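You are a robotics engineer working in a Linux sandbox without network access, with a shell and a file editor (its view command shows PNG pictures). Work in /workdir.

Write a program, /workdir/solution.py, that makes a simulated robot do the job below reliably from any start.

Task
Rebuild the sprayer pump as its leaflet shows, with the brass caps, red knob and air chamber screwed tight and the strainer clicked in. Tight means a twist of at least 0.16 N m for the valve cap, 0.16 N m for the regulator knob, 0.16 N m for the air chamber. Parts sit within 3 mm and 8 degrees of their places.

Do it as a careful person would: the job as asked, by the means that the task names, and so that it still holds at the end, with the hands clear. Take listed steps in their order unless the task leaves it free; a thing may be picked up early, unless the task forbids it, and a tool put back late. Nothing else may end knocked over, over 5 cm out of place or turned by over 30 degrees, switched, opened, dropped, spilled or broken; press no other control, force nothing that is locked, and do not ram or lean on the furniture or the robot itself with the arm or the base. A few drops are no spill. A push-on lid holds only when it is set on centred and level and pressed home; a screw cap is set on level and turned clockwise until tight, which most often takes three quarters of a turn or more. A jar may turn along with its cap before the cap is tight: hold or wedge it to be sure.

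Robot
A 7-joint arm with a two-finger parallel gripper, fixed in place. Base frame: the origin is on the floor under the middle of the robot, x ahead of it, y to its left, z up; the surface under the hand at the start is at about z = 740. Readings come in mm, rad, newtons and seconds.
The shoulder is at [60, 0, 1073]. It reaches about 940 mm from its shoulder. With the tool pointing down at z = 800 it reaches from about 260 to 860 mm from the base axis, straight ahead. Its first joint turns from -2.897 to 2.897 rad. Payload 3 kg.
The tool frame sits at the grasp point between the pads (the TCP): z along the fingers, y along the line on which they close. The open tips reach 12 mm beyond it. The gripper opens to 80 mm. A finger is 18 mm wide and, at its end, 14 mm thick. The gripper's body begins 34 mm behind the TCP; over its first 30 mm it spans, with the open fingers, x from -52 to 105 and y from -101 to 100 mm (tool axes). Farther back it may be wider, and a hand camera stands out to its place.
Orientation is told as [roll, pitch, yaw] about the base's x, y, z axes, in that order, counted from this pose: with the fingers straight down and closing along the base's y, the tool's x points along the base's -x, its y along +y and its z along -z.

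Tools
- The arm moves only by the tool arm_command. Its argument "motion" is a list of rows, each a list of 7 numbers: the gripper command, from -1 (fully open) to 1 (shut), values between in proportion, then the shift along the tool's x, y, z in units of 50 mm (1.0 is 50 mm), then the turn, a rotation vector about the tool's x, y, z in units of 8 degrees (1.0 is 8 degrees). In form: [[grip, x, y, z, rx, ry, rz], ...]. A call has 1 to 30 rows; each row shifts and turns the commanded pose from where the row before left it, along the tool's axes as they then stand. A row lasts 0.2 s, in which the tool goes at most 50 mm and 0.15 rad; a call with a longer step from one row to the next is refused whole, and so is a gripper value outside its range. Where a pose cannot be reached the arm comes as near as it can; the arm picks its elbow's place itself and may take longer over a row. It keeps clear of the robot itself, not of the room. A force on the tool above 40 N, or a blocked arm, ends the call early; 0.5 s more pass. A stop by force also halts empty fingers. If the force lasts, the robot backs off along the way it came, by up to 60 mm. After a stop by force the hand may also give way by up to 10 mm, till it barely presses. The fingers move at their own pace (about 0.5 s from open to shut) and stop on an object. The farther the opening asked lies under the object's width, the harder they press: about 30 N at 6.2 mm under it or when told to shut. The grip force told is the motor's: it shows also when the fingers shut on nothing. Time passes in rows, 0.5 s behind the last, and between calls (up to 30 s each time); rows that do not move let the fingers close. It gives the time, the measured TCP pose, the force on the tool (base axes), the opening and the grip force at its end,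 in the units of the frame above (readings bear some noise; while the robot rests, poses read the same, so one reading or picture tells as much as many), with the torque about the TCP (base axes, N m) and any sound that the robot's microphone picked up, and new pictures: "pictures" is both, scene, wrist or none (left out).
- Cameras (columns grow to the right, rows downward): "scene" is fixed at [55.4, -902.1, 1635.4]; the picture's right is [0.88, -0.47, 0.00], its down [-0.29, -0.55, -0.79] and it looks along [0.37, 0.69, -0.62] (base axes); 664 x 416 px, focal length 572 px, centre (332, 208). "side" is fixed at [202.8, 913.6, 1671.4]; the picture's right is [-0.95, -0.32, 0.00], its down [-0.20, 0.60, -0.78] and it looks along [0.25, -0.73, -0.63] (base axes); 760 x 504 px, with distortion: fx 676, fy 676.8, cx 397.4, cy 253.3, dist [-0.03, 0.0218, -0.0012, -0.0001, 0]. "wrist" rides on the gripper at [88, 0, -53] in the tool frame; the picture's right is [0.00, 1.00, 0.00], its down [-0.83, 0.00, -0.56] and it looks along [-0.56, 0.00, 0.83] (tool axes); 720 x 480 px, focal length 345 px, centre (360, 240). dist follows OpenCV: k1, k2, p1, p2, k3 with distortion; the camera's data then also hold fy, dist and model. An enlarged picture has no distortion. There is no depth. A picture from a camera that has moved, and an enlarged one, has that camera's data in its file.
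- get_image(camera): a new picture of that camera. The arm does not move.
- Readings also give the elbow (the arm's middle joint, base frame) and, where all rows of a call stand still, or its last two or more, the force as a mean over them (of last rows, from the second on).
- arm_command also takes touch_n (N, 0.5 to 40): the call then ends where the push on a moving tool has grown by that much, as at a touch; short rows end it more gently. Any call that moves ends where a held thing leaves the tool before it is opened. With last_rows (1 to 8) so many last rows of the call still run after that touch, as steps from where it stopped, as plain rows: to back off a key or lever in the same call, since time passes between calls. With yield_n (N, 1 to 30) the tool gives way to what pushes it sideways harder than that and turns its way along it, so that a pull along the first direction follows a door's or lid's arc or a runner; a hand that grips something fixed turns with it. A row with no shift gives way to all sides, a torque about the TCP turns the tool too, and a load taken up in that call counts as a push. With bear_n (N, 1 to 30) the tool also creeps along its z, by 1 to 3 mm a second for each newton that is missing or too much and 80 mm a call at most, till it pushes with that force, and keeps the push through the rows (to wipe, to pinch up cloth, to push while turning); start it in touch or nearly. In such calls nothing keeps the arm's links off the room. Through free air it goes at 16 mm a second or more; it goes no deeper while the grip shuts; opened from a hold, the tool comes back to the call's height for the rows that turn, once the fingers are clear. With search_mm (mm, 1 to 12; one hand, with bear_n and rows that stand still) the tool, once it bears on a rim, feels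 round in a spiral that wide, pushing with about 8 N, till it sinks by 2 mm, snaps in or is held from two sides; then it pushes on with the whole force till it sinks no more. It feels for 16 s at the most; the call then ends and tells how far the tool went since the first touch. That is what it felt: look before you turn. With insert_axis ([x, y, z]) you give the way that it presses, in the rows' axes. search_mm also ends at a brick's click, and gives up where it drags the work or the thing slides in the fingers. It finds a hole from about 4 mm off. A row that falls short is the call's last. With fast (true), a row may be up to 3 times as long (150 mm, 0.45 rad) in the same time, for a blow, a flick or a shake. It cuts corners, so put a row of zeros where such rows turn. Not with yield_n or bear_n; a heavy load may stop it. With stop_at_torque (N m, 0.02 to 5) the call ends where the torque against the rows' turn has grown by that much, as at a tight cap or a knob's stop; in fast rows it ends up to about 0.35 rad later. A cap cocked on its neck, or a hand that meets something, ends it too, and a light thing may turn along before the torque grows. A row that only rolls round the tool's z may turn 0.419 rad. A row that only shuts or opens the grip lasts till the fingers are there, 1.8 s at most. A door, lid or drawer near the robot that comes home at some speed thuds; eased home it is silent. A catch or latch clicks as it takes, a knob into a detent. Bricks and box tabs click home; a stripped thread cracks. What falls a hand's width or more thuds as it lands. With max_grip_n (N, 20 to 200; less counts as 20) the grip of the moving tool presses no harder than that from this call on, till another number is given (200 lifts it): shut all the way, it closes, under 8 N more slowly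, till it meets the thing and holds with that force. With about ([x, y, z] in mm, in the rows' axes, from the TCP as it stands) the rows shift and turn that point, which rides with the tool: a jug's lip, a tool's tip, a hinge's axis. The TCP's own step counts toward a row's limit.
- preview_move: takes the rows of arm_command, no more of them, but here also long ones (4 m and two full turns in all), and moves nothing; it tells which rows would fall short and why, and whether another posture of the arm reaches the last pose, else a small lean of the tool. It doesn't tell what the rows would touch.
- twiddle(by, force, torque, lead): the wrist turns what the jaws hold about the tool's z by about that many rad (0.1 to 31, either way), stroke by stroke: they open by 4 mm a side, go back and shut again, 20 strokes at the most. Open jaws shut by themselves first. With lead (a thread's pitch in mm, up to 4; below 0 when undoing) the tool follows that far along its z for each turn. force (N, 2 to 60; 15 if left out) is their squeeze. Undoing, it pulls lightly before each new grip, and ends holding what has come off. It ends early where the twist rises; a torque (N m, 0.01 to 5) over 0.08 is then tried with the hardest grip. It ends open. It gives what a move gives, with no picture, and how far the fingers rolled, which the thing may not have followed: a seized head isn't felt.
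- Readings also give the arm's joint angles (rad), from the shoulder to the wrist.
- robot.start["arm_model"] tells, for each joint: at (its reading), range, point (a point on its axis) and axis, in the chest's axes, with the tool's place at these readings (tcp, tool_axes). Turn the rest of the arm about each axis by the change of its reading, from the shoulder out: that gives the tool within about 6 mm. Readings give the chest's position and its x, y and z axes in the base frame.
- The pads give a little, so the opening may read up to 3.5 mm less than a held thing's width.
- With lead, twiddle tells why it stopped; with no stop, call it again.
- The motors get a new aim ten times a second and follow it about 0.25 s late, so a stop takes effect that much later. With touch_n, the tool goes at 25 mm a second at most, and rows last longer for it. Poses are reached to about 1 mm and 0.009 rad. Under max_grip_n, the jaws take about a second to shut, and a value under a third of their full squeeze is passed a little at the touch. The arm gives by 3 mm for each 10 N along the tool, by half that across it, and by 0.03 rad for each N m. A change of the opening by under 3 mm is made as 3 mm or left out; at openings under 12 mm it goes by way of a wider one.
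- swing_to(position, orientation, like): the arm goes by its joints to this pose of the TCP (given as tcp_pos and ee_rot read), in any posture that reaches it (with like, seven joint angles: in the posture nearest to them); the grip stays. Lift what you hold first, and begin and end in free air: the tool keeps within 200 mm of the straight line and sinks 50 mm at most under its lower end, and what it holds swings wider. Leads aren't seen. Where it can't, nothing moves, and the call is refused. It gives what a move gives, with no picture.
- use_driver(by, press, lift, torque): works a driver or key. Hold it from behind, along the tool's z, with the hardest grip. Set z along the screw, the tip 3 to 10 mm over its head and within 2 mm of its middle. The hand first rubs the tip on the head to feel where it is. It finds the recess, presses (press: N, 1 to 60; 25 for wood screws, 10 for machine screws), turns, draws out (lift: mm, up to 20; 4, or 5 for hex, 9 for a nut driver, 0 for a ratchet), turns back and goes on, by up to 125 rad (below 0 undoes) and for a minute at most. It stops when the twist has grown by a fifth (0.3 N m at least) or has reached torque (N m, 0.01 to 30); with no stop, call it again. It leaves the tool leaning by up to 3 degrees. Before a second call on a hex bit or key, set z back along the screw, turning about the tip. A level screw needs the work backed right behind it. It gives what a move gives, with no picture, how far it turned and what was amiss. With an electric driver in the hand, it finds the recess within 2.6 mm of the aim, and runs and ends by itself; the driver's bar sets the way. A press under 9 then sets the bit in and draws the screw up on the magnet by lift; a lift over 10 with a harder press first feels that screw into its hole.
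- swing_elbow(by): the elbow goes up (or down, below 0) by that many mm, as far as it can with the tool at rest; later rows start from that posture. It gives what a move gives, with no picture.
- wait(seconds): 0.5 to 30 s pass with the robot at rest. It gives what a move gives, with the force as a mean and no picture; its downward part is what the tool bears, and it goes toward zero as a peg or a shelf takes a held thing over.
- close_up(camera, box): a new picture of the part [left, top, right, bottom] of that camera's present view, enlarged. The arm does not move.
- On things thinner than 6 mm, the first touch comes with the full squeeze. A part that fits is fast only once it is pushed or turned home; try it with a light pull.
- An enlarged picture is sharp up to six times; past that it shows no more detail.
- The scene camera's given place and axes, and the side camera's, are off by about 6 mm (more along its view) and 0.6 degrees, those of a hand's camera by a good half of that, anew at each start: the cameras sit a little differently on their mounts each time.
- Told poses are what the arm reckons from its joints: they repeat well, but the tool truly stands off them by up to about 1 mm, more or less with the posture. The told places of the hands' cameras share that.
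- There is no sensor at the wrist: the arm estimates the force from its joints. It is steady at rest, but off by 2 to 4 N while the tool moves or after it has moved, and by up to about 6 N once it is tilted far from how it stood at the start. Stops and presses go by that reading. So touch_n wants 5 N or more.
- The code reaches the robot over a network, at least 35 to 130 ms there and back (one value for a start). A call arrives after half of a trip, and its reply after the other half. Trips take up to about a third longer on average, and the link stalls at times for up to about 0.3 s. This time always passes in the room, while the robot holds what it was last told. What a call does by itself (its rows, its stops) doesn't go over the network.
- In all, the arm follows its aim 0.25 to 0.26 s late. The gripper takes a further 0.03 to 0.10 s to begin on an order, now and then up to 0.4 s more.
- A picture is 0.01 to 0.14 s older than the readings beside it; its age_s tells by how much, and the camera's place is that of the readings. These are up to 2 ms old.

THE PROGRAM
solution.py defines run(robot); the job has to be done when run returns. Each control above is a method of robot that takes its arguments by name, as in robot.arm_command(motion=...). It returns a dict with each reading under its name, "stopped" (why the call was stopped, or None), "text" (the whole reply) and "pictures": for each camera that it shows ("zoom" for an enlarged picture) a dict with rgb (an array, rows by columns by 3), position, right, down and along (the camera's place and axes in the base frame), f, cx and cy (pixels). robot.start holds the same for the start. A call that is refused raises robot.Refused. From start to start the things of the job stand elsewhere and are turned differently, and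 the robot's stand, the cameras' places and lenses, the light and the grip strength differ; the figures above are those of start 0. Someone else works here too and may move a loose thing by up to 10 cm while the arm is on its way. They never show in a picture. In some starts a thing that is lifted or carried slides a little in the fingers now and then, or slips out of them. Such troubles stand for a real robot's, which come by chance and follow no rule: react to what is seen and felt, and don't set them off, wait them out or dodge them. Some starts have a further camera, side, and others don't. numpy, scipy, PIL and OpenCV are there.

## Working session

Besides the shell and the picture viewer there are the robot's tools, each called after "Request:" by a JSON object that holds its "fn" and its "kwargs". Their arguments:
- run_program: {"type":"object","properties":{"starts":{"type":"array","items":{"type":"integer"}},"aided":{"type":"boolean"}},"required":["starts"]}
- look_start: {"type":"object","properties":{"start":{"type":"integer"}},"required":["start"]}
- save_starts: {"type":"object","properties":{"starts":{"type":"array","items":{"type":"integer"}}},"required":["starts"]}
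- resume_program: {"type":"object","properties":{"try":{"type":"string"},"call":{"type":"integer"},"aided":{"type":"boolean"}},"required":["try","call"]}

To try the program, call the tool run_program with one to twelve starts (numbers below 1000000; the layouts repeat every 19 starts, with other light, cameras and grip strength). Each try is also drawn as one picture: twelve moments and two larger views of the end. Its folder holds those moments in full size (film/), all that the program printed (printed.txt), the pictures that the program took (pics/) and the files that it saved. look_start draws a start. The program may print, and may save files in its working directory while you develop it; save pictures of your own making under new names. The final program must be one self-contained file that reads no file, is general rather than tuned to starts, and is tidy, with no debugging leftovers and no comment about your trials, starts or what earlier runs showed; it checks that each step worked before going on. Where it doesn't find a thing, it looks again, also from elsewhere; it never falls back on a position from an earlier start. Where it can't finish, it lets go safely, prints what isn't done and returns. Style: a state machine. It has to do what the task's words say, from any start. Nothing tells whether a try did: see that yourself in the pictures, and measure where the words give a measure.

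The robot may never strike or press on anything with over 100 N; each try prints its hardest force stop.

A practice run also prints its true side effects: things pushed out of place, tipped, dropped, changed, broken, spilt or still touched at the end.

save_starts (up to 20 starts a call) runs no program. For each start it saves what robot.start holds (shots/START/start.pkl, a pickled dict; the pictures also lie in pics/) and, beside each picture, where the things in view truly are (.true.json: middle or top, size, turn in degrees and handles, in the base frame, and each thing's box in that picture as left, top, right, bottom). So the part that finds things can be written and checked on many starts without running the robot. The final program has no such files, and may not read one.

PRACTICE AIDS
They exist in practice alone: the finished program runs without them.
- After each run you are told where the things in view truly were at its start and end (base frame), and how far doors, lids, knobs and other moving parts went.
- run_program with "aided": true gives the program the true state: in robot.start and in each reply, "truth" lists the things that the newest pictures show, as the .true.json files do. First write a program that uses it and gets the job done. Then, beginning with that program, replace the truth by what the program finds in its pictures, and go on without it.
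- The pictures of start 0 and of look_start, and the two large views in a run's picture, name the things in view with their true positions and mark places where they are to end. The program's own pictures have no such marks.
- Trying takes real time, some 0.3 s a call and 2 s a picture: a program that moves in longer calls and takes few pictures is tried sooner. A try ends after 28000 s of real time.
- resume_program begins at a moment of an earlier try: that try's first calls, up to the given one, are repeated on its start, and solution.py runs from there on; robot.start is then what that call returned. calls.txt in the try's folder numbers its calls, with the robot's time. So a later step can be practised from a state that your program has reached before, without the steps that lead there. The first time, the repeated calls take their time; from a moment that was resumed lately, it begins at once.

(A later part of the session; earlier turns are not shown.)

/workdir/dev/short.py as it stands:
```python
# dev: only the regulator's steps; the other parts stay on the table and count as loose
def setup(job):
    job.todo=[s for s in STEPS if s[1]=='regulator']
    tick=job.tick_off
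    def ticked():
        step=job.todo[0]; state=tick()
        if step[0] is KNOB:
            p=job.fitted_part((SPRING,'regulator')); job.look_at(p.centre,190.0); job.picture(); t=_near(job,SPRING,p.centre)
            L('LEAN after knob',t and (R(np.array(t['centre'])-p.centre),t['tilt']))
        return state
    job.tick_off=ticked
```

Request:
{"fn": "run_program", "kwargs": {"starts": [101,102,103,104,105,107,108,109,110,111,112,113], "aided": true}}

```text
start 101: the program ran to its end; ended at 574 s after 316 calls; force stops 0; side effects: none; picture: runs/067_start101/film.png
truly, at the start (base frame, mm): valve seat middle [466.0, -16.0, 744.0], turned 67.0 degrees; valve ball middle [607.0, 329.0, 748.0], turned -178.0 degrees; valve seat middle [773.0, 280.0, 744.0], turned -51.0 degrees; valve ball middle [527.0, 303.0, 748.0], turned -34.0 degrees; valve seat middle [708.0, 152.0, 744.0], turned -54.0 degrees; valve ball middle [820.0, 38.0, 748.0], turned 91.0 degrees; valve seat middle [497.0, 208.0, 744.0], turned 74.0 degrees; valve ball middle [800.0, -12.0, 748.0], turned 14.0 degrees; valve cage middle [526.0, -27.0, 751.0], turned -85.0 degrees; valve cage middle [787.0, 194.0, 751.0], turned 72.0 degrees; valve cage middle [630.0, 383.0, 751.0], turned 147.0 degrees; regulator plunger middle [746.0, -88.0, 754.0], turned 171.0 degrees; regulator spring middle [772.0, 89.0, 751.0], turned 73.0 degrees; sealing ring middle [680.0, -185.0, 757.0], turned -90.0 degrees; valve cap middle [740.0, -249.0, 751.0], turned -161.0 degrees; valve cap middle [691.0, -342.0, 751.0], turned 166.0 degrees
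truly, at the end (base frame, mm): valve seat middle [466.0, -16.0, 744.0], turned 67.0 degrees; valve ball middle [607.0, 329.0, 748.0], turned -178.0 degrees; valve seat middle [773.0, 280.0, 744.0], turned -51.0 degrees; valve ball middle [698.0, 62.0, 776.0], turned -35.0 degrees; valve seat middle [708.0, 152.0, 744.0], turned -54.0 degrees; valve ball middle [820.0, 38.0, 748.0], turned 91.0 degrees; valve seat middle [698.0, 62.0, 766.0], turned 70.0 degrees; valve ball middle [800.0, -12.0, 748.0], turned 14.0 degrees; valve cage middle [526.0, -27.0, 751.0], turned -85.0 degrees; valve cage middle [787.0, 194.0, 751.0], turned 72.0 degrees; valve cage middle [630.0, 383.0, 751.0], turned 147.0 degrees; regulator plunger middle [699.0, 63.0, 798.0], turned -9.0 degrees; regulator spring middle [699.0, 62.0, 805.0], turned 81.0 degrees; sealing ring middle [680.0, -185.0, 757.0], turned -90.0 degrees; valve cap middle [740.0, -249.0, 751.0], turned -161.0 degrees; valve cap middle [691.0, -342.0, 751.0], turned 166.0 degrees
insert: the part has slipped out of the fingers
the regulator plunger is not where it was
the regulator plunger is not where it was

start 102: the program ran to its end; ended at 507 s after 274 calls; force stops 0; side effects: none; picture: runs/067_start102/film.png
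truly, at the start (base frame, mm): valve seat middle [550.0, 258.0, 744.0], turned 143.0 degrees; valve ball middle [450.0, 373.0, 748.0], turned -177.0 degrees; valve seat middle [527.0, 318.0, 744.0], turned -115.0 degrees; valve ball middle [392.0, 791.0, 748.0], turned 3.0 degrees; valve seat middle [318.0, 543.0, 744.0], turned 101.0 degrees; valve ball middle [736.0, 445.0, 748.0], turned 49.0 degrees; valve seat middle [414.0, 706.0, 744.0], turned -43.0 degrees; valve ball middle [406.0, 754.0, 748.0], turned 26.0 degrees; valve cage middle [631.0, 529.0, 751.0], turned 25.0 degrees; valve cage middle [685.0, 484.0, 751.0], turned -69.0 degrees; valve cage middle [369.0, 405.0, 751.0], turned -179.0 degrees; regulator plunger middle [464.0, 438.0, 754.0], turned -118.0 degrees; regulator spring middle [472.0, 691.0, 751.0], turned 179.0 degrees; sealing ring middle [718.0, 315.0, 757.0], turned -45.0 degrees; valve cap middle [592.0, 152.0, 751.0], turned -139.0 degrees; valve cap middle [907.0, 220.0, 751.0], turned 135.0 degrees
truly, at the end (base frame, mm): valve seat middle [555.0, 502.0, 766.0], turned 153.0 degrees; valve ball middle [555.0, 502.0, 776.0], turned -133.0 degrees; valve seat middle [527.0, 318.0, 744.0], turned -115.0 degrees; valve ball middle [392.0, 791.0, 748.0], turned 3.0 degrees; valve seat middle [318.0, 543.0, 744.0], turned 101.0 degrees; valve ball middle [736.0, 445.0, 748.0], turned 49.0 degrees; valve seat middle [414.0, 706.0, 744.0], turned -43.0 degrees; valve ball middle [406.0, 754.0, 748.0], turned 26.0 degrees; valve cage middle [631.0, 529.0, 751.0], turned 25.0 degrees; valve cage middle [685.0, 484.0, 751.0], turned -69.0 degrees; valve cage middle [369.0, 405.0, 751.0], turned -179.0 degrees; regulator plunger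 middle [556.0, 502.0, 798.0], turned -114.0 degrees; regulator spring middle [557.0, 503.0, 805.0], turned 155.0 degrees; sealing ring middle [718.0, 315.0, 757.0], turned -45.0 degrees; valve cap middle [592.0, 152.0, 751.0], turned -139.0 degrees; valve cap middle [907.0, 220.0, 751.0], turned 135.0 degrees

start 103: the program ran to its end; ended at 517 s after 287 calls; force stops 0; side effects: none; picture: runs/067_start103/film.png
truly, at the start (base frame, mm): valve seat middle [575.0, 302.0, 744.0], turned 104.0 degrees; valve ball middle [511.0, -45.0, 748.0], turned 85.0 degrees; valve seat middle [696.0, 333.0, 744.0], turned -82.0 degrees; valve ball middle [539.0, 23.0, 748.0], turned 8.0 degrees; valve seat middle [543.0, 85.0, 744.0], turned 33.0 degrees; valve ball middle [712.0, 227.0, 748.0], turned 95.0 degrees; valve seat middle [505.0, 314.0, 744.0], turned -68.0 degrees; valve ball middle [538.0, 130.0, 748.0], turned 11.0 degrees; valve cage middle [590.0, 181.0, 751.0], turned -85.0 degrees; valve cage middle [401.0, 241.0, 751.0], turned 20.0 degrees; valve cage middle [738.0, 150.0, 751.0], turned 20.0 degrees; regulator plunger middle [505.0, 215.0, 754.0], turned -74.0 degrees; regulator spring middle [874.0, 210.0, 751.0], turned -172.0 degrees; sealing ring middle [680.0, -235.0, 757.0], turned -90.0 degrees; valve cap middle [776.0, 81.0, 751.0], turned 49.0 degrees; valve cap middle [606.0, -289.0, 751.0], turned -112.0 degrees
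truly, at the end (base frame, mm): valve seat middle [698.0, 12.0, 766.0], turned 118.0 degrees; valve ball middle [511.0, -45.0, 748.0], turned 85.0 degrees; valve seat middle [696.0, 333.0, 744.0], turned -82.0 degrees; valve ball middle [539.0, 23.0, 748.0], turned 8.0 degrees; valve seat middle [543.0, 85.0, 744.0], turned 33.0 degrees; valve ball middle [698.0, 12.0, 776.0], turned 123.0 degrees; valve seat middle [505.0, 314.0, 744.0], turned -68.0 degrees; valve ball middle [538.0, 130.0, 748.0], turned 11.0 degrees; valve cage middle [546.0, 269.0, 751.0], turned -84.0 degrees; valve cage middle [401.0, 241.0, 751.0], turned 20.0 degrees; valve cage middle [738.0, 150.0, 751.0], turned 20.0 degrees; regulator plunger middle [698.0, 12.0, 798.0], turned -79.0 degrees; regulator spring middle [699.0, 11.0, 805.0], turned 163.0 degrees; sealing ring middle [680.0, -235.0, 757.0], turned -90.0 degrees; valve cap middle [776.0, 81.0, 751.0], turned 49.0 degrees; valve cap middle [606.0, -289.0, 751.0], turned -112.0 degrees

start 104: the program ran to its end; ended at 448 s after 245 calls; force stops 0; side effects: none; picture: runs/067_start104/film.png
truly, at the start (base frame, mm): valve seat middle [517.0, 47.0, 744.0], turned 36.0 degrees; valve ball middle [600.0, 219.0, 748.0], turned -32.0 degrees; valve seat middle [777.0, 178.0, 744.0], turned -72.0 degrees; valve ball middle [688.0, 200.0, 748.0], turned 124.0 degrees; valve seat middle [700.0, 185.0, 744.0], turned 165.0 degrees; valve ball middle [562.0, -101.0, 748.0], turned 1.0 degrees; valve seat middle [482.0, -120.0, 744.0], turned -73.0 degrees; valve ball middle [764.0, -12.0, 748.0], turned -3.0 degrees; valve cage middle [637.0, 281.0, 751.0], turned -172.0 degrees; valve cage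 middle [566.0, 50.0, 751.0], turned 14.0 degrees; valve cage middle [736.0, 113.0, 751.0], turned -85.0 degrees; regulator plunger middle [563.0, -34.0, 754.0], turned -175.0 degrees; regulator spring middle [711.0, 240.0, 751.0], turned -6.0 degrees; sealing ring middle [680.0, -285.0, 757.0], turned -90.0 degrees; valve cap middle [767.0, -191.0, 751.0], turned 101.0 degrees; valve cap middle [583.0, -276.0, 751.0], turned 117.0 degrees
truly, at the end (base frame, mm): valve seat middle [517.0, 47.0, 744.0], turned 36.0 degrees; valve ball middle [699.0, -39.0, 776.0], turned -42.0 degrees; valve seat middle [699.0, -38.0, 766.0], turned -90.0 degrees; valve ball middle [688.0, 200.0, 748.0], turned 124.0 degrees; valve seat middle [700.0, 185.0, 744.0], turned 165.0 degrees; valve ball middle [562.0, -101.0, 748.0], turned 1.0 degrees; valve seat middle [482.0, -120.0, 744.0], turned -73.0 degrees; valve ball middle [764.0, -12.0, 748.0], turned -3.0 degrees; valve cage middle [637.0, 281.0, 751.0], turned -172.0 degrees; valve cage middle [566.0, 50.0, 751.0], turned 14.0 degrees; valve cage middle [736.0, 113.0, 751.0], turned -85.0 degrees; regulator plunger middle [698.0, -37.0, 798.0], turned -170.0 degrees; regulator spring middle [697.0, -37.0, 805.0], turned -6.0 degrees; sealing ring middle [680.0, -285.0, 757.0], turned -90.0 degrees; valve cap middle [767.0, -191.0, 751.0], turned 101.0 degrees; valve cap middle [583.0, -276.0, 751.0], turned 117.0 degrees

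start 105: the program ran to its end; ended at 967 s after 548 calls; force stops 0; side effects: none; picture: runs/067_start105/film.png
truly, at the start (base frame, mm): valve seat middle [576.0, -104.0, 744.0], turned 134.0 degrees; valve ball middle [602.0, 264.0, 748.0], turned 155.0 degrees; valve seat middle [775.0, 399.0, 744.0], turned 8.0 degrees; valve ball middle [725.0, 399.0, 748.0], turned 130.0 degrees; valve seat middle [746.0, 29.0, 744.0], turned 107.0 degrees; valve ball middle [447.0, 100.0, 748.0], turned 162.0 degrees; valve seat middle [419.0, 221.0, 744.0], turned -169.0 degrees; valve ball middle [496.0, 229.0, 748.0], turned 174.0 degrees; valve cage middle [542.0, 361.0, 751.0], turned -151.0 degrees; valve cage middle [528.0, 167.0, 751.0], turned -71.0 degrees; valve cage middle [432.0, 296.0, 751.0], turned -74.0 degrees; regulator plunger middle [731.0, 315.0, 754.0], turned -87.0 degrees; regulator spring middle [489.0, 102.0, 751.0], turned 85.0 degrees; sealing ring middle [680.0, -135.0, 757.0], turned -90.0 degrees; valve cap middle [565.0, 54.0, 751.0], turned 172.0 degrees; valve cap middle [494.0, -70.0, 751.0], turned 98.0 degrees
truly, at the end (base frame, mm): valve seat middle [576.0, -104.0, 744.0], turned 134.0 degrees; valve ball middle [602.0, 264.0, 748.0], turned 155.0 degrees; valve seat middle [775.0, 399.0, 744.0], turned 8.0 degrees; valve ball middle [725.0, 399.0, 748.0], turned 130.0 degrees; valve seat middle [746.0, 29.0, 744.0], turned 107.0 degrees; valve ball middle [698.0, 112.0, 776.0], turned 157.0 degrees; valve seat middle [698.0, 112.0, 766.0], turned -172.0 degrees; valve ball middle [496.0, 229.0, 748.0], turned 174.0 degrees; valve cage middle [542.0, 361.0, 751.0], turned -151.0 degrees;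 valve cage middle [528.0, 167.0, 751.0], turned -71.0 degrees; valve cage middle [432.0, 296.0, 751.0], turned -74.0 degrees; regulator plunger middle [698.0, 111.0, 798.0], turned -90.0 degrees; regulator spring middle [654.0, 61.0, 771.0], turned 69.0 degrees; sealing ring middle [680.0, -135.0, 757.0], turned -90.0 degrees; valve cap middle [565.0, 54.0, 751.0], turned 172.0 degrees; valve cap middle [494.0, -70.0, 751.0], turned 98.0 degrees
insert: the part has slipped out of the fingers
the regulator spring is not at its port
the regulator spring is not where it was
choose: no regulator spring is in sight
the regulator spring is not at its port
the regulator spring is not where it was
choose: no regulator spring is in sight
the regulator spring is not at its port
choose: no regulator spring is in sight
the regulator spring is not at its port
choose: no regulator spring is in sight
the regulator spring is not at its port
choose: no regulator spring is in sight

start 107: the program ran to its end; ended at 465 s after 259 calls; force stops 0; side effects: none; picture: runs/067_start107/film.png
truly, at the start (base frame, mm): valve seat middle [584.0, 111.0, 744.0], turned 57.0 degrees; valve ball middle [597.0, 209.0, 748.0], turned 127.0 degrees; valve seat middle [594.0, 460.0, 744.0], turned 70.0 degrees; valve ball middle [492.0, 342.0, 748.0], turned -88.0 degrees; valve seat middle [578.0, 390.0, 744.0], turned 144.0 degrees; valve ball middle [539.0, 411.0, 748.0], turned 99.0 degrees; valve seat middle [642.0, 460.0, 744.0], turned 83.0 degrees; valve ball middle [495.0, 381.0, 748.0], turned -155.0 degrees; valve cage middle [580.0, 283.0, 751.0], turned -131.0 degrees; valve cage middle [778.0, 256.0, 751.0], turned -148.0 degrees; valve cage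 middle [760.0, 43.0, 751.0], turned 120.0 degrees; regulator plunger middle [776.0, 206.0, 754.0], turned -75.0 degrees; regulator spring middle [665.0, 213.0, 751.0], turned 15.0 degrees; sealing ring middle [680.0, -85.0, 757.0], turned -90.0 degrees; valve cap middle [669.0, -283.0, 751.0], turned -75.0 degrees; valve cap middle [525.0, 77.0, 751.0], turned -23.0 degrees
truly, at the end (base frame, mm): valve seat middle [584.0, 111.0, 744.0], turned 57.0 degrees; valve ball middle [597.0, 209.0, 748.0], turned 127.0 degrees; valve seat middle [594.0, 460.0, 744.0], turned 70.0 degrees; valve ball middle [492.0, 342.0, 748.0], turned -88.0 degrees; valve seat middle [578.0, 390.0, 744.0], turned 144.0 degrees; valve ball middle [539.0, 411.0, 748.0], turned 99.0 degrees; valve seat middle [698.0, 162.0, 766.0], turned 85.0 degrees; valve ball middle [698.0, 162.0, 776.0], turned 49.0 degrees; valve cage middle [580.0, 283.0, 751.0], turned -131.0 degrees; valve cage middle [778.0, 256.0, 751.0], turned -148.0 degrees; valve cage middle [760.0, 43.0, 751.0], turned 120.0 degrees; regulator plunger middle [698.0, 163.0, 798.0], turned -74.0 degrees; regulator spring middle [699.0, 162.0, 805.0], turned 20.0 degrees; sealing ring middle [680.0, -85.0, 757.0], turned -90.0 degrees; valve cap middle [669.0, -283.0, 751.0], turned -75.0 degrees; valve cap middle [525.0, 77.0, 751.0], turned -23.0 degrees

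start 108: the program ran to its end; ended at 494 s after 259 calls; force stops 0; side effects: none; picture: runs/067_start108/film.png
truly, at the start (base frame, mm): valve seat middle [537.0, -218.0, 744.0], turned -120.0 degrees; valve ball middle [777.0, -370.0, 748.0], turned 141.0 degrees; valve seat middle [394.0, -409.0, 744.0], turned -113.0 degrees; valve ball middle [583.0, -127.0, 748.0], turned 42.0 degrees; valve seat middle [687.0, -368.0, 744.0], turned -95.0 degrees; valve ball middle [619.0, -490.0, 748.0], turned -168.0 degrees; valve seat middle [343.0, -248.0, 744.0], turned -180.0 degrees; valve ball middle [591.0, -387.0, 748.0], turned 104.0 degrees; valve cage middle [469.0, -610.0, 751.0], turned 104.0 degrees; valve cage middle [702.0, -153.0, 751.0], turned 167.0 degrees; valve cage middle [651.0, -449.0, 751.0], turned -7.0 degrees; regulator plunger middle [574.0, -503.0, 754.0], turned 128.0 degrees; regulator spring middle [715.0, -418.0, 751.0], turned 127.0 degrees; sealing ring middle [350.0, -612.0, 757.0], turned -135.0 degrees; valve cap middle [331.0, -357.0, 751.0], turned -178.0 degrees; valve cap middle [263.0, -490.0, 751.0], turned -95.0 degrees
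truly, at the end (base frame, mm): valve seat middle [537.0, -218.0, 744.0], turned -120.0 degrees; valve ball middle [777.0, -370.0, 748.0], turned 141.0 degrees; valve seat middle [394.0, -409.0, 744.0], turned -113.0 degrees; valve ball middle [538.0, -450.0, 776.0], turned -91.0 degrees; valve seat middle [538.0, -450.0, 766.0], turned -106.0 degrees; valve ball middle [619.0, -490.0, 748.0], turned -168.0 degrees; valve seat middle [343.0, -248.0, 744.0], turned -180.0 degrees; valve ball middle [591.0, -387.0, 748.0], turned 104.0 degrees; valve cage middle [469.0, -610.0, 751.0], turned 104.0 degrees; valve cage middle [702.0, -153.0, 751.0], turned 167.0 degrees; valve cage middle [651.0, -449.0, 751.0], turned -7.0 degrees; regulator plunger middle [537.0, -450.0, 798.0], turned 127.0 degrees; regulator spring middle [536.0, -450.0, 805.0], turned 127.0 degrees; sealing ring middle [350.0, -612.0, 757.0], turned -135.0 degrees; valve cap middle [331.0, -357.0, 751.0], turned -178.0 degrees; valve cap middle [263.0, -490.0, 751.0], turned -95.0 degrees

start 109: the program ran to its end; ended at 446 s after 245 calls; force stops 0; side effects: none; picture: runs/067_start109/film.png
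truly, at the start (base frame, mm): valve seat middle [702.0, 326.0, 744.0], turned 23.0 degrees; valve ball middle [752.0, 413.0, 748.0], turned -99.0 degrees; valve seat middle [511.0, 198.0, 744.0], turned 79.0 degrees; valve ball middle [579.0, 96.0, 748.0], turned -35.0 degrees; valve seat middle [847.0, 316.0, 744.0], turned 66.0 degrees; valve ball middle [507.0, 379.0, 748.0], turned -69.0 degrees; valve seat middle [474.0, 439.0, 744.0], turned 154.0 degrees; valve ball middle [786.0, -14.0, 748.0], turned -166.0 degrees; valve cage middle [756.0, 308.0, 751.0], turned -124.0 degrees; valve cage middle [805.0, 349.0, 751.0], turned -93.0 degrees; valve cage middle [557.0, 172.0, 751.0], turned 179.0 degrees; regulator plunger middle [514.0, 9.0, 754.0], turned -58.0 degrees; regulator spring middle [754.0, 99.0, 751.0], turned 86.0 degrees; sealing ring middle [680.0, -135.0, 757.0], turned -90.0 degrees; valve cap middle [744.0, 190.0, 751.0], turned -176.0 degrees; valve cap middle [624.0, -286.0, 751.0], turned -57.0 degrees
truly, at the end (base frame, mm): valve seat middle [698.0, 112.0, 766.0], turned 11.0 degrees; valve ball middle [752.0, 413.0, 748.0], turned -99.0 degrees; valve seat middle [511.0, 198.0, 744.0], turned 79.0 degrees; valve ball middle [579.0, 96.0, 748.0], turned -35.0 degrees; valve seat middle [847.0, 316.0, 744.0], turned 66.0 degrees; valve ball middle [698.0, 112.0, 776.0], turned -76.0 degrees; valve seat middle [474.0, 439.0, 744.0], turned 154.0 degrees; valve ball middle [786.0, -14.0, 748.0], turned -166.0 degrees; valve cage middle [756.0, 308.0, 751.0], turned -124.0 degrees; valve cage middle [805.0, 349.0, 751.0], turned -93.0 degrees; valve cage middle [557.0, 172.0, 751.0], turned 179.0 degrees; regulator plunger middle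 [699.0, 112.0, 798.0], turned -62.0 degrees; regulator spring middle [700.0, 112.0, 805.0], turned 88.0 degrees; sealing ring middle [680.0, -135.0, 757.0], turned -90.0 degrees; valve cap middle [744.0, 190.0, 751.0], turned -176.0 degrees; valve cap middle [624.0, -286.0, 751.0], turned -57.0 degrees

start 110: the program ran to its end; ended at 448 s after 237 calls; force stops 1, the hardest at 40 N; side effects: none; picture: runs/067_start110/film.png
truly, at the start (base frame, mm): valve seat middle [621.0, -277.0, 744.0], turned -56.0 degrees; valve ball middle [552.0, 115.0, 748.0], turned 169.0 degrees; valve seat middle [512.0, 161.0, 744.0], turned -114.0 degrees; valve ball middle [742.0, 57.0, 748.0], turned -86.0 degrees; valve seat middle [737.0, 211.0, 744.0], turned -71.0 degrees; valve ball middle [596.0, 200.0, 748.0], turned 60.0 degrees; valve seat middle [538.0, 314.0, 744.0], turned 32.0 degrees; valve ball middle [820.0, -50.0, 748.0], turned -114.0 degrees; valve cage middle [587.0, 251.0, 751.0], turned -132.0 degrees; valve cage middle [407.0, 137.0, 751.0], turned 88.0 degrees; valve cage middle [535.0, -24.0, 751.0], turned -25.0 degrees; regulator plunger middle [557.0, 96.0, 754.0], turned 56.0 degrees; regulator spring middle [716.0, 331.0, 751.0], turned -144.0 degrees; sealing ring middle [680.0, -235.0, 757.0], turned -90.0 degrees; valve cap middle [504.0, -131.0, 751.0], turned -163.0 degrees; valve cap middle [784.0, -293.0, 751.0], turned 12.0 degrees
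truly, at the end (base frame, mm): valve seat middle [621.0, -277.0, 744.0], turned -56.0 degrees; valve ball middle [552.0, 115.0, 748.0], turned 169.0 degrees; valve seat middle [512.0, 161.0, 744.0], turned -114.0 degrees; valve ball middle [742.0, 57.0, 748.0], turned -86.0 degrees; valve seat middle [698.0, 12.0, 766.0], turned -83.0 degrees; valve ball middle [698.0, 12.0, 776.0], turned 66.0 degrees; valve seat middle [538.0, 314.0, 744.0], turned 32.0 degrees; valve ball middle [820.0, -50.0, 748.0], turned -114.0 degrees; valve cage middle [587.0, 251.0, 751.0], turned -132.0 degrees; valve cage middle [407.0, 137.0, 751.0], turned 88.0 degrees; valve cage middle [535.0, -24.0, 751.0], turned -25.0 degrees; regulator plunger middle [699.0, 12.0, 798.0], turned 60.0 degrees; regulator spring middle [699.0, 13.0, 805.0], turned -150.0 degrees; sealing ring middle [680.0, -235.0, 757.0], turned -90.0 degrees; valve cap middle [504.0, -131.0, 751.0], turned -163.0 degrees; valve cap middle [784.0, -293.0, 751.0], turned 12.0 degrees

start 111: the program ran to its end; ended at 406 s after 225 calls; force stops 1, the hardest at 40 N; side effects: none; picture: runs/067_start111/film.png
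truly, at the start (base frame, mm): valve seat middle [691.0, 161.0, 744.0], turned -30.0 degrees; valve ball middle [515.0, 209.0, 748.0], turned 28.0 degrees; valve seat middle [762.0, 145.0, 744.0], turned -149.0 degrees; valve ball middle [745.0, 56.0, 748.0], turned -62.0 degrees; valve seat middle [563.0, 9.0, 744.0], turned 148.0 degrees; valve ball middle [535.0, 164.0, 748.0], turned -123.0 degrees; valve seat middle [706.0, 259.0, 744.0], turned -69.0 degrees; valve ball middle [605.0, 162.0, 748.0], turned -170.0 degrees; valve cage middle [772.0, 266.0, 751.0], turned -172.0 degrees; valve cage middle [746.0, 317.0, 751.0], turned 171.0 degrees; valve cage middle [765.0, 201.0, 751.0], turned -66.0 degrees; regulator plunger middle [797.0, 52.0, 754.0], turned 81.0 degrees; regulator spring middle [442.0, 219.0, 751.0], turned -109.0 degrees; sealing ring middle [680.0, -235.0, 757.0], turned -90.0 degrees; valve cap middle [508.0, -8.0, 751.0], turned 21.0 degrees; valve cap middle [577.0, -200.0, 751.0], turned -115.0 degrees
truly, at the end (base frame, mm): valve seat middle [698.0, 11.0, 766.0], turned -31.0 degrees; valve ball middle [515.0, 209.0, 748.0], turned 28.0 degrees; valve seat middle [762.0, 145.0, 744.0], turned -149.0 degrees; valve ball middle [745.0, 56.0, 748.0], turned -62.0 degrees; valve seat middle [563.0, 9.0, 744.0], turned 148.0 degrees; valve ball middle [698.0, 11.0, 776.0], turned -148.0 degrees; valve seat middle [706.0, 259.0, 744.0], turned -69.0 degrees; valve ball middle [605.0, 162.0, 748.0], turned -170.0 degrees; valve cage middle [772.0, 266.0, 751.0], turned -172.0 degrees; valve cage middle [746.0, 317.0, 751.0], turned 171.0 degrees; valve cage middle [765.0, 201.0, 751.0], turned -66.0 degrees; regulator plunger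 middle [698.0, 13.0, 798.0], turned 93.0 degrees; regulator spring middle [698.0, 13.0, 805.0], turned -104.0 degrees; sealing ring middle [680.0, -235.0, 757.0], turned -90.0 degrees; valve cap middle [508.0, -8.0, 751.0], turned 21.0 degrees; valve cap middle [577.0, -200.0, 751.0], turned -115.0 degrees

start 112: the program ran to its end; ended at 476 s after 254 calls; force stops 0; side effects: none; picture: runs/067_start112/film.png
truly, at the start (base frame, mm): valve seat middle [536.0, 213.0, 744.0], turned 10.0 degrees; valve ball middle [779.0, 206.0, 748.0], turned 66.0 degrees; valve seat middle [565.0, -114.0, 744.0], turned -72.0 degrees; valve ball middle [563.0, 284.0, 748.0], turned 114.0 degrees; valve seat middle [709.0, 223.0, 744.0], turned -167.0 degrees; valve ball middle [569.0, -208.0, 748.0], turned 158.0 degrees; valve seat middle [532.0, -14.0, 744.0], turned 84.0 degrees; valve ball middle [826.0, 362.0, 748.0], turned 98.0 degrees; valve cage middle [642.0, 375.0, 751.0], turned 38.0 degrees; valve cage middle [776.0, 92.0, 751.0], turned -4.0 degrees; valve cage middle [428.0, 55.0, 751.0], turned -47.0 degrees; regulator plunger middle [755.0, -155.0, 754.0], turned -29.0 degrees; regulator spring middle [733.0, 287.0, 751.0], turned 95.0 degrees; sealing ring middle [680.0, -185.0, 757.0], turned -90.0 degrees; valve cap middle [785.0, -354.0, 751.0], turned -75.0 degrees; valve cap middle [572.0, -353.0, 751.0], turned -93.0 degrees
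truly, at the end (base frame, mm): valve seat middle [536.0, 213.0, 744.0], turned 10.0 degrees; valve ball middle [779.0, 206.0, 748.0], turned 66.0 degrees; valve seat middle [565.0, -114.0, 744.0], turned -72.0 degrees; valve ball middle [698.0, 62.0, 776.0], turned 102.0 degrees; valve seat middle [698.0, 62.0, 766.0], turned 178.0 degrees; valve ball middle [569.0, -208.0, 748.0], turned 158.0 degrees; valve seat middle [532.0, -14.0, 744.0], turned 84.0 degrees; valve ball middle [826.0, 362.0, 748.0], turned 98.0 degrees; valve cage middle [642.0, 375.0, 751.0], turned 38.0 degrees; valve cage middle [776.0, 92.0, 751.0], turned -4.0 degrees; valve cage middle [428.0, 55.0, 751.0], turned -47.0 degrees; regulator plunger middle [699.0, 62.0, 798.0], turned -19.0 degrees; regulator spring middle [699.0, 61.0, 805.0], turned 88.0 degrees; sealing ring middle [680.0, -185.0, 757.0], turned -90.0 degrees; valve cap middle [785.0, -354.0, 751.0], turned -75.0 degrees; valve cap middle [572.0, -353.0, 751.0], turned -93.0 degrees
the valve seat seems to have been moved
the valve seat is not where it was

start 113: the program ran to its end; ended at 439 s after 237 calls; force stops 1, the hardest at 40 N; side effects: none; picture: runs/067_start113/film.png
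truly, at the start (base frame, mm): valve seat middle [538.0, -155.0, 744.0], turned -10.0 degrees; valve ball middle [603.0, 174.0, 748.0], turned -47.0 degrees; valve seat middle [774.0, 57.0, 744.0], turned 98.0 degrees; valve ball middle [773.0, 271.0, 748.0], turned 166.0 degrees; valve seat middle [750.0, 252.0, 744.0], turned 72.0 degrees; valve ball middle [578.0, 3.0, 748.0], turned -123.0 degrees; valve seat middle [438.0, 209.0, 744.0], turned -95.0 degrees; valve ball middle [735.0, 209.0, 748.0], turned 33.0 degrees; valve cage middle [814.0, 242.0, 751.0], turned 22.0 degrees; valve cage middle [567.0, 109.0, 751.0], turned -47.0 degrees; valve cage middle [859.0, 246.0, 751.0], turned -4.0 degrees; regulator plunger middle [600.0, 287.0, 754.0], turned -162.0 degrees; regulator spring middle [591.0, 226.0, 751.0], turned -8.0 degrees; sealing ring middle [680.0, -285.0, 757.0], turned -90.0 degrees; valve cap middle [509.0, -63.0, 751.0], turned -169.0 degrees; valve cap middle [585.0, -485.0, 751.0], turned -165.0 degrees
truly, at the end (base frame, mm): valve seat middle [538.0, -155.0, 744.0], turned -10.0 degrees; valve ball middle [603.0, 174.0, 748.0], turned -47.0 degrees; valve seat middle [698.0, -38.0, 766.0], turned 75.0 degrees; valve ball middle [773.0, 271.0, 748.0], turned 166.0 degrees; valve seat middle [750.0, 252.0, 744.0], turned 72.0 degrees; valve ball middle [698.0, -38.0, 776.0], turned -130.0 degrees; valve seat middle [438.0, 209.0, 744.0], turned -95.0 degrees; valve ball middle [735.0, 209.0, 748.0], turned 33.0 degrees; valve cage middle [814.0, 242.0, 751.0], turned 22.0 degrees; valve cage middle [567.0, 109.0, 751.0], turned -47.0 degrees; valve cage middle [859.0, 246.0, 751.0], turned -4.0 degrees; regulator plunger middle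 [698.0, -37.0, 798.0], turned -169.0 degrees; regulator spring middle [698.0, -37.0, 805.0], turned -24.0 degrees; sealing ring middle [680.0, -285.0, 757.0], turned -90.0 degrees; valve cap middle [509.0, -63.0, 751.0], turned -169.0 degrees; valve cap middle [585.0, -485.0, 751.0], turned -165.0 degrees
```

```bash
cd /workdir; for d in runs/067*; do echo $d; grep -h 'LEAN\|!!\|^END' $d/log.txt | sed 's/^[0-9]*s #[0-9]* spring //' | cut -c1-130; done
```

```text
runs/067_start101
!! 114 insert: the part has slipped out of the fingers
!! 146 the regulator plunger is not where it was
!! 170 the regulator plunger is not where it was
LEAN 2.8 [0.7,0.7] truth2 ([1.4,0.2,-0.2],2)
LEAN after knob ([1.4,0.2,-0.2],2)
END 0
runs/067_start102
LEAN 2.8 [0.9,0.4] truth2 ([0.9,1.1,-0.1],2)
LEAN after knob ([0.9,1.1,-0.1],2)
END 0
runs/067_start103
LEAN 5.5 [0.8,-0.5] truth6 ([1.1,-0.6,0.2],6)
LEAN 0.1 [0.7,-0.7] truth1 ([1.1,-0.6,0.2],1)
LEAN after knob ([1.1,-0.6,0.2],1)
END 0
runs/067_start104
LEAN 4.9 [-0.6,0.8] truth4 ([-0.8,0.9,0.5],4)
LEAN 1.4 [-0.4,0.9] truth1 ([-0.8,0.9,0.5],1)
LEAN after knob ([-0.8,0.9,0.5],1)
END 0
runs/067_start105
!! 140 insert: the part has slipped out of the fingers
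!! 149 the regulator spring is not at its port
!! 205 the regulator spring is not where it was
!! 257 choose: no regulator spring is in sight
!! 267 the regulator spring is not at its port
!! 320 the regulator spring is not where it was
!! 369 choose: no regulator spring is in sight
!! 379 the regulator spring is not at its port
!! 428 choose: no regulator spring is in sight
!! 438 the regulator spring is not at its port
!! 487 choose: no regulator spring is in sight
!! 497 the regulator spring is not at its port
!! 546 choose: no regulator spring is in sight
END 2
runs/067_start107
LEAN 2.1 [0.4,0.9] truth2 ([0.9,-0.1,-0.9],2)
LEAN after knob ([0.9,-0.1,-0.9],2)
END 0
runs/067_start108
LEAN 0.8 [-1.0,-0.1] truth1 ([-1.0,-0.5,-1.0],1)
LEAN after knob ([-1.0,-0.5,-1.0],1)
END 0
runs/067_start109
LEAN 3.4 [0.9,0.4] truth3 ([2.1,-0.3,-0.6],3)
LEAN after knob ([2.1,-0.3,-0.6],3)
END 0
runs/067_start110
LEAN 1.2 [1.0,-0.2] truth1 ([0.3,1.3,-0.9],1)
LEAN after knob ([0.3,1.3,-0.9],1)
END 0
runs/067_start111
LEAN 1.2 [-0.2,1.0] truth1 ([0.5,1.2,-0.5],1)
LEAN after knob ([0.5,1.2,-0.5],1)
END 0
runs/067_start112
!! 39 the valve seat seems to have been moved
!! 44 the valve seat is not where it was
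LEAN 1.4 [0.9,-0.4] truth2 ([0.8,-0.9,-0.0],2)
LEAN after knob ([0.8,-0.9,-0.0],2)
END 0
runs/067_start113
LEAN 2.3 [0.5,0.9] truth3 ([-0.6,1.7,-0.1],3)
LEAN after knob ([-0.6,1.7,-0.1],3)
END 0
```

```bash
cd /workdir && cp -r src dev/src_067; sed -n '/spring/,$p' runs/067_start105/log.txt | cut -c1-170 | head -24; for s in 110 111 113; do grep -B2 -A3 '^  #' runs/067_start$s/log.txt | grep -B2 -A3 -i "force" | cut -c1-170|head -8; done; cat src/55_stray.py
```

```text
199s #133 spring pre FIT at[488.0,102.0,751.0] m0.86 y0.1 p0.0 fit[0.5,0.2] 0.91 sh1.00 co0.98 truth[0.6,-0.4,0.4]
  #140 arm_command stopped in row 11: the held thing left the tool; the commanded pose is now the measured one {}
!! 140 insert: the part has slipped out of the fingers
222s #147 spring touch -3.1 z824.8 o0.0 F[-3.0,-0.0,6.0]
!! 149 the regulator spring is not at its port
246s #163 spring search (4030,[-8,19,29]) truth[([-10,21,31],90)]
246s #163 spring plan NONE
!! 205 the regulator spring is not where it was
349s #219 spring search (4195,[-8,19,29]) truth[([-10,21,31],90)]
349s #219 spring plan NONE
!! 257 choose: no regulator spring is in sight
441s #265 spring touch -2.8 z825.1 o0.0 F[-1.0,1.0,4.0]
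!! 267 the regulator spring is not at its port
460s #278 spring search (4015,[-8,19,29]) truth[([-10,21,31],90)]
460s #278 spring plan NONE
!! 320 the regulator spring is not where it was
559s #331 spring search (4125,[-8,19,29]) truth[([-10,21,31],90)]
559s #331 spring plan NONE
!! 369 choose: no regulator spring is in sight
651s #377 spring touch -3.0 z824.9 o0.0 F[-2.0,-0.0,5.0]
!! 379 the regulator spring is not at its port
670s #390 spring search (3978,[-8,19,29]) truth[([-10,21,31],90)]
670s #390 spring plan NONE
!! 428 choose: no regulator spring is in sight
90s #51 seat over o20.5 fit[0.1,0.2] 1.00 sh0.88 co1.00 truth([0.9,1.0,0.7],0)
90s #52 seat shift [0.4 0.2] 1.00 z825.7 o20.5 F[1.0,0.0,-0.0]
  #59 arm_command stopped in row 6: the force on the tool passed its limit at 40 N (the readings are from after the stop); the c {}
100s #60 seat in high -0.0 z807.6 o20.5 F[-2.0,-1.0,6.0]
107s #66 seat check [1. 1. 1.] 0.56 truth([-0.7,0.3,-1.3],0)
118s #73 ball pre FIT at[596.0,200.0,749.0] m0.86 y0.1 p0.0 fit[1.1,0.4] 0.61 sh1.00 co0.95 truth[-0.3,-0.1,-0.6]
163s #107 plunger over o11.2 fit[-0.1,-0.0] 0.70 sh0.54 co0.93 truth([-0.4,0.1,0.5],0)
170s #112 plunger in high 0.1 z810.2 o11.2 F[-1.0,-1.0,3.0]
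  #118 arm_command stopped in row 2: the force on the tool passed its limit at 40 N (the readings are from after the stop); the c {}
178s #118 plunger touch 0.2 z825.2 o0.0 F[0.0,-2.0,2.0]
191s #127 spring pre FIT at[442.0,219.0,751.0] m0.86 y0.1 p0.0 fit[-0.6,-0.5] 0.96 sh1.00 co0.90 truth[0.2,0.1,-0.2]
201s #134 spring over o20.2 fit[0.1,0.1] 0.88 sh0.52 co1.00 truth([-0.7,0.3,-0.2],0)
160s #106 plunger over o11.2 fit[-0.1,-0.0] 0.30 sh0.48 co0.89 truth([-0.3,0.8,-0.7],1)
170s #114 plunger in high -0.1 z809.6 o11.2 F[-0.0,-1.0,3.0]
  #120 arm_command stopped in row 2: the force on the tool passed its limit at 40 N (the readings are from after the stop); the c {}
178s #120 plunger touch 1.2 z825.8 o0.0 F[2.0,-0.0,-1.0]
190s #129 spring pre FIT at[591.0,225.0,751.0] m0.87 y0.1 p0.0 fit[-0.3,-0.1] 0.94 sh1.00 co0.96 truth[-0.1,0.6,0.2]
201s #137 spring over o20.2 fit[-0.0,-0.0] 0.90 sh0.48 co0.96 truth([-0.2,1.2,-0.5],0)


# ------------------------------------------------------------- parts that have fallen on the pump

GRAIN = 1.5             # the spacing of the points that stand for such a part


def fresh_pixels(kind, before, sight):
    """Where a sight shows a kind's colours and differs from an earlier view from the same place."""
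    view, near = sight.view, np.ones((3, 3), np.uint8)
    source = before.project(view.on_plane(view.grid(), TABLE_Z + 20.0)).astype(np.float32)
    old, new = (np.log(cv2.GaussianBlur(rgb, (0, 0), 0.7) + 24.0)
                for rgb in (cv2.remap(before.rgb, source, None, cv2.INTER_LINEAR), view.rgb))
    old += np.median(new - old, axis=(0, 1))
    change = np.maximum(new - cv2.dilate(old, near), cv2.erode(old, near) - new).max(axis=2)
    like = np.max([sight.like["gleam" if colour == "brass" else colour] for colour, _ in kind.pieces], axis=0)
    least, gaps = (0.25, 3) if kind is RING else (0.15, 11)
    fresh = ((change > least) & (like > -0.3) & ~sight.hidden).astype(np.uint8)
    return cv2.morphologyEx(fresh, cv2.MORPH_CLOSE, cv2.getStructuringElement(cv2.MORPH_ELLIPSE, (gaps, gaps)))


class Stray:
    """A part that has come to lie on or by a fixture, however it leans. It shows as a change since earlier views."""

    def __init__(self, kind, befores, views, bench):
        self.kind, self.solid = kind, replace(bench, loose=[]).terrain(0.0)
        self.sights = [Sight(view, 80.0) for view in views]
        for sight, part in product(self.sights, bench.others(kind) + bench.fitted * (kind is not RING)):
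            sight.hidden |= sight.covered(part.points(), 2.0)
        self.masks = [fresh_pixels(kind, before, sight) for before, sight in zip(befores, self.sights)]

    def votes(self, points, blur=0.3):
        """For each point, the number of views in which it looks new, less those in which it does not."""
        total = np.zeros(len(points))
        for sight, mask in zip(self.sights, self.masks):
            pixels = sight.view.project(points)
            seen = sight.decides(pixels, "steel") & ~self.solid.hides(points, sight.view.eye)
            new = sample(cv2.GaussianBlur(mask.astype(float), (0, 0), blur), pixels) * sight.view.shows(pixels)
            total += new - (1.0 - new) * seen
        return total

    def cloud(self):
        """Points that roughly fill it, or None: the thickest cluster of those that look new from all sides."""
        kind, size = self.kind, np.hypot(self.kind.height, 2.0 * self.kind.radius)
        points = np.vstack([sight.view.on_plane(np.argwhere(mask)[:, ::-1], TABLE_Z + GRAIN * layer)
                            for sight, mask in zip(self.sights, self.masks) for layer in range(1, 48)])
        points = points[Terrain(self.solid.pump, FIXTURES, 35.0, floor=-100.0).depths(points) > -70.0]
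        points = np.unique(np.round(points / GRAIN), axis=0) * GRAIN
        points = points[(self.solid.depths(points) < 2.0) & (self.solid.depths(points) > -0.9 * size)]
        votes, fewest = self.votes(points), 0.3 * np.pi * kind.radius ** 2 * kind.height / GRAIN ** 3
        for least in (2.5, 1.5):
            cloud = points[votes > least]
            if len(cloud) > fewest:
                tree, radius = cKDTree(cloud[:, :2]), 0.6 * size
                spots = np.vstack([cloud + step for step in circle(8) * kind.radius])[:, :2]
                spots = np.unique(np.round(spots / 3.0), axis=0) * 3.0
                spot = spots[tree.query_ball_point(spots, radius, return_length=True).argmax()]
                cloud = cloud[tree.query_ball_point(spot, radius)]
                if len(cloud) > fewest:
                    return cloud - UP * 3.0     # seen only from above, it stands a little too high
        return None

    def ring(self, near):
        """The ring near a point whose wall gets the most votes; places and leans are tried in ever finer steps."""
        chance, best = np.random.default_rng(0), np.tile([*near, 0.0, 0.0, 0.0], (30, 1))
        for spread in (8.0, 5.0, 3.0, 2.0, 1.0, 0.5):
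            tries = np.repeat(best, 80, axis=0) + chance.normal(0.0, spread, (2400, 6)) * (1, 1, 1, 0.07, 0.07, 0)
            turns = Rotation.from_rotvec(-tries[:, 3:]).as_matrix()
            walls = (tries[:, None, :3] + (RING.radius - 2.0) * circle(24) @ turns).reshape(-1, 3)
            votes = self.votes(walls, 0.7 + 0.5 * spread) - 2.0 * (self.solid.depths(walls) > 0.0)
            best = tries[np.argsort(-votes.reshape(len(tries), -1).sum(axis=1))[:30]]
        axis = Rotation.from_rotvec(best[0, 3:]).apply(UP)
        return Part(RING, best[0, :3], np.copysign(1.0, axis[2]) * axis)


@dataclass
class Hold:
    """A way to take such a part."""
    point: np.ndarray       # between the pads
    yaw: float
    width: float            # what the fingers have to get round
    least: float            # how far they may come to shut
    merit: float


def holds_across(kind, cloud):
    holds, middle = [], cloud.mean(axis=0)
    for yaw in yaws_round(middle):
        across = tool_axes(yaw)[:, 1]
        low, high = np.percentile((cloud - middle) @ across, (2.0, 98.0))
        width = max(high - low, 2.0 * kind.radius - 1.0)
        holds.append(Hold(middle + across * (low + high) / 2, yaw, width, 0.4 * width, -0.1 * width))
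    return holds


def holds_on_ring(ring):
    """Its wall where that runs about level, best on the high side; as a last resort its level diameter."""
    holds = []
    for spot, turn, width in product(ring.rings([(RING.height / 2, RING_WALL)], 36), (0.0, np.pi), (7.0, 12.0)):
        x, y, z = unit(np.cross(ring.axis, spot - ring.centre))
        if abs(z) < 0.55 and spot[2] > ring.centre[2] - 7.0:
            merit = 0.2 * (spot[2] - ring.centre[2] + width)
            holds.append(Hold(spot, yaw_at(spot, np.arctan2(y, x) + turn), width, 4.0, merit))
    downhill, width = np.arctan2(ring.axis[1], ring.axis[0]), 2.0 * RING.radius
    return holds + [Hold(ring.centre, yaw_at(ring.centre, downhill + turn + skew), width, 0.2 * width, -12.0)
                    for turn in (0.0, np.pi) for skew in (0.0, -0.2, 0.2)]
```

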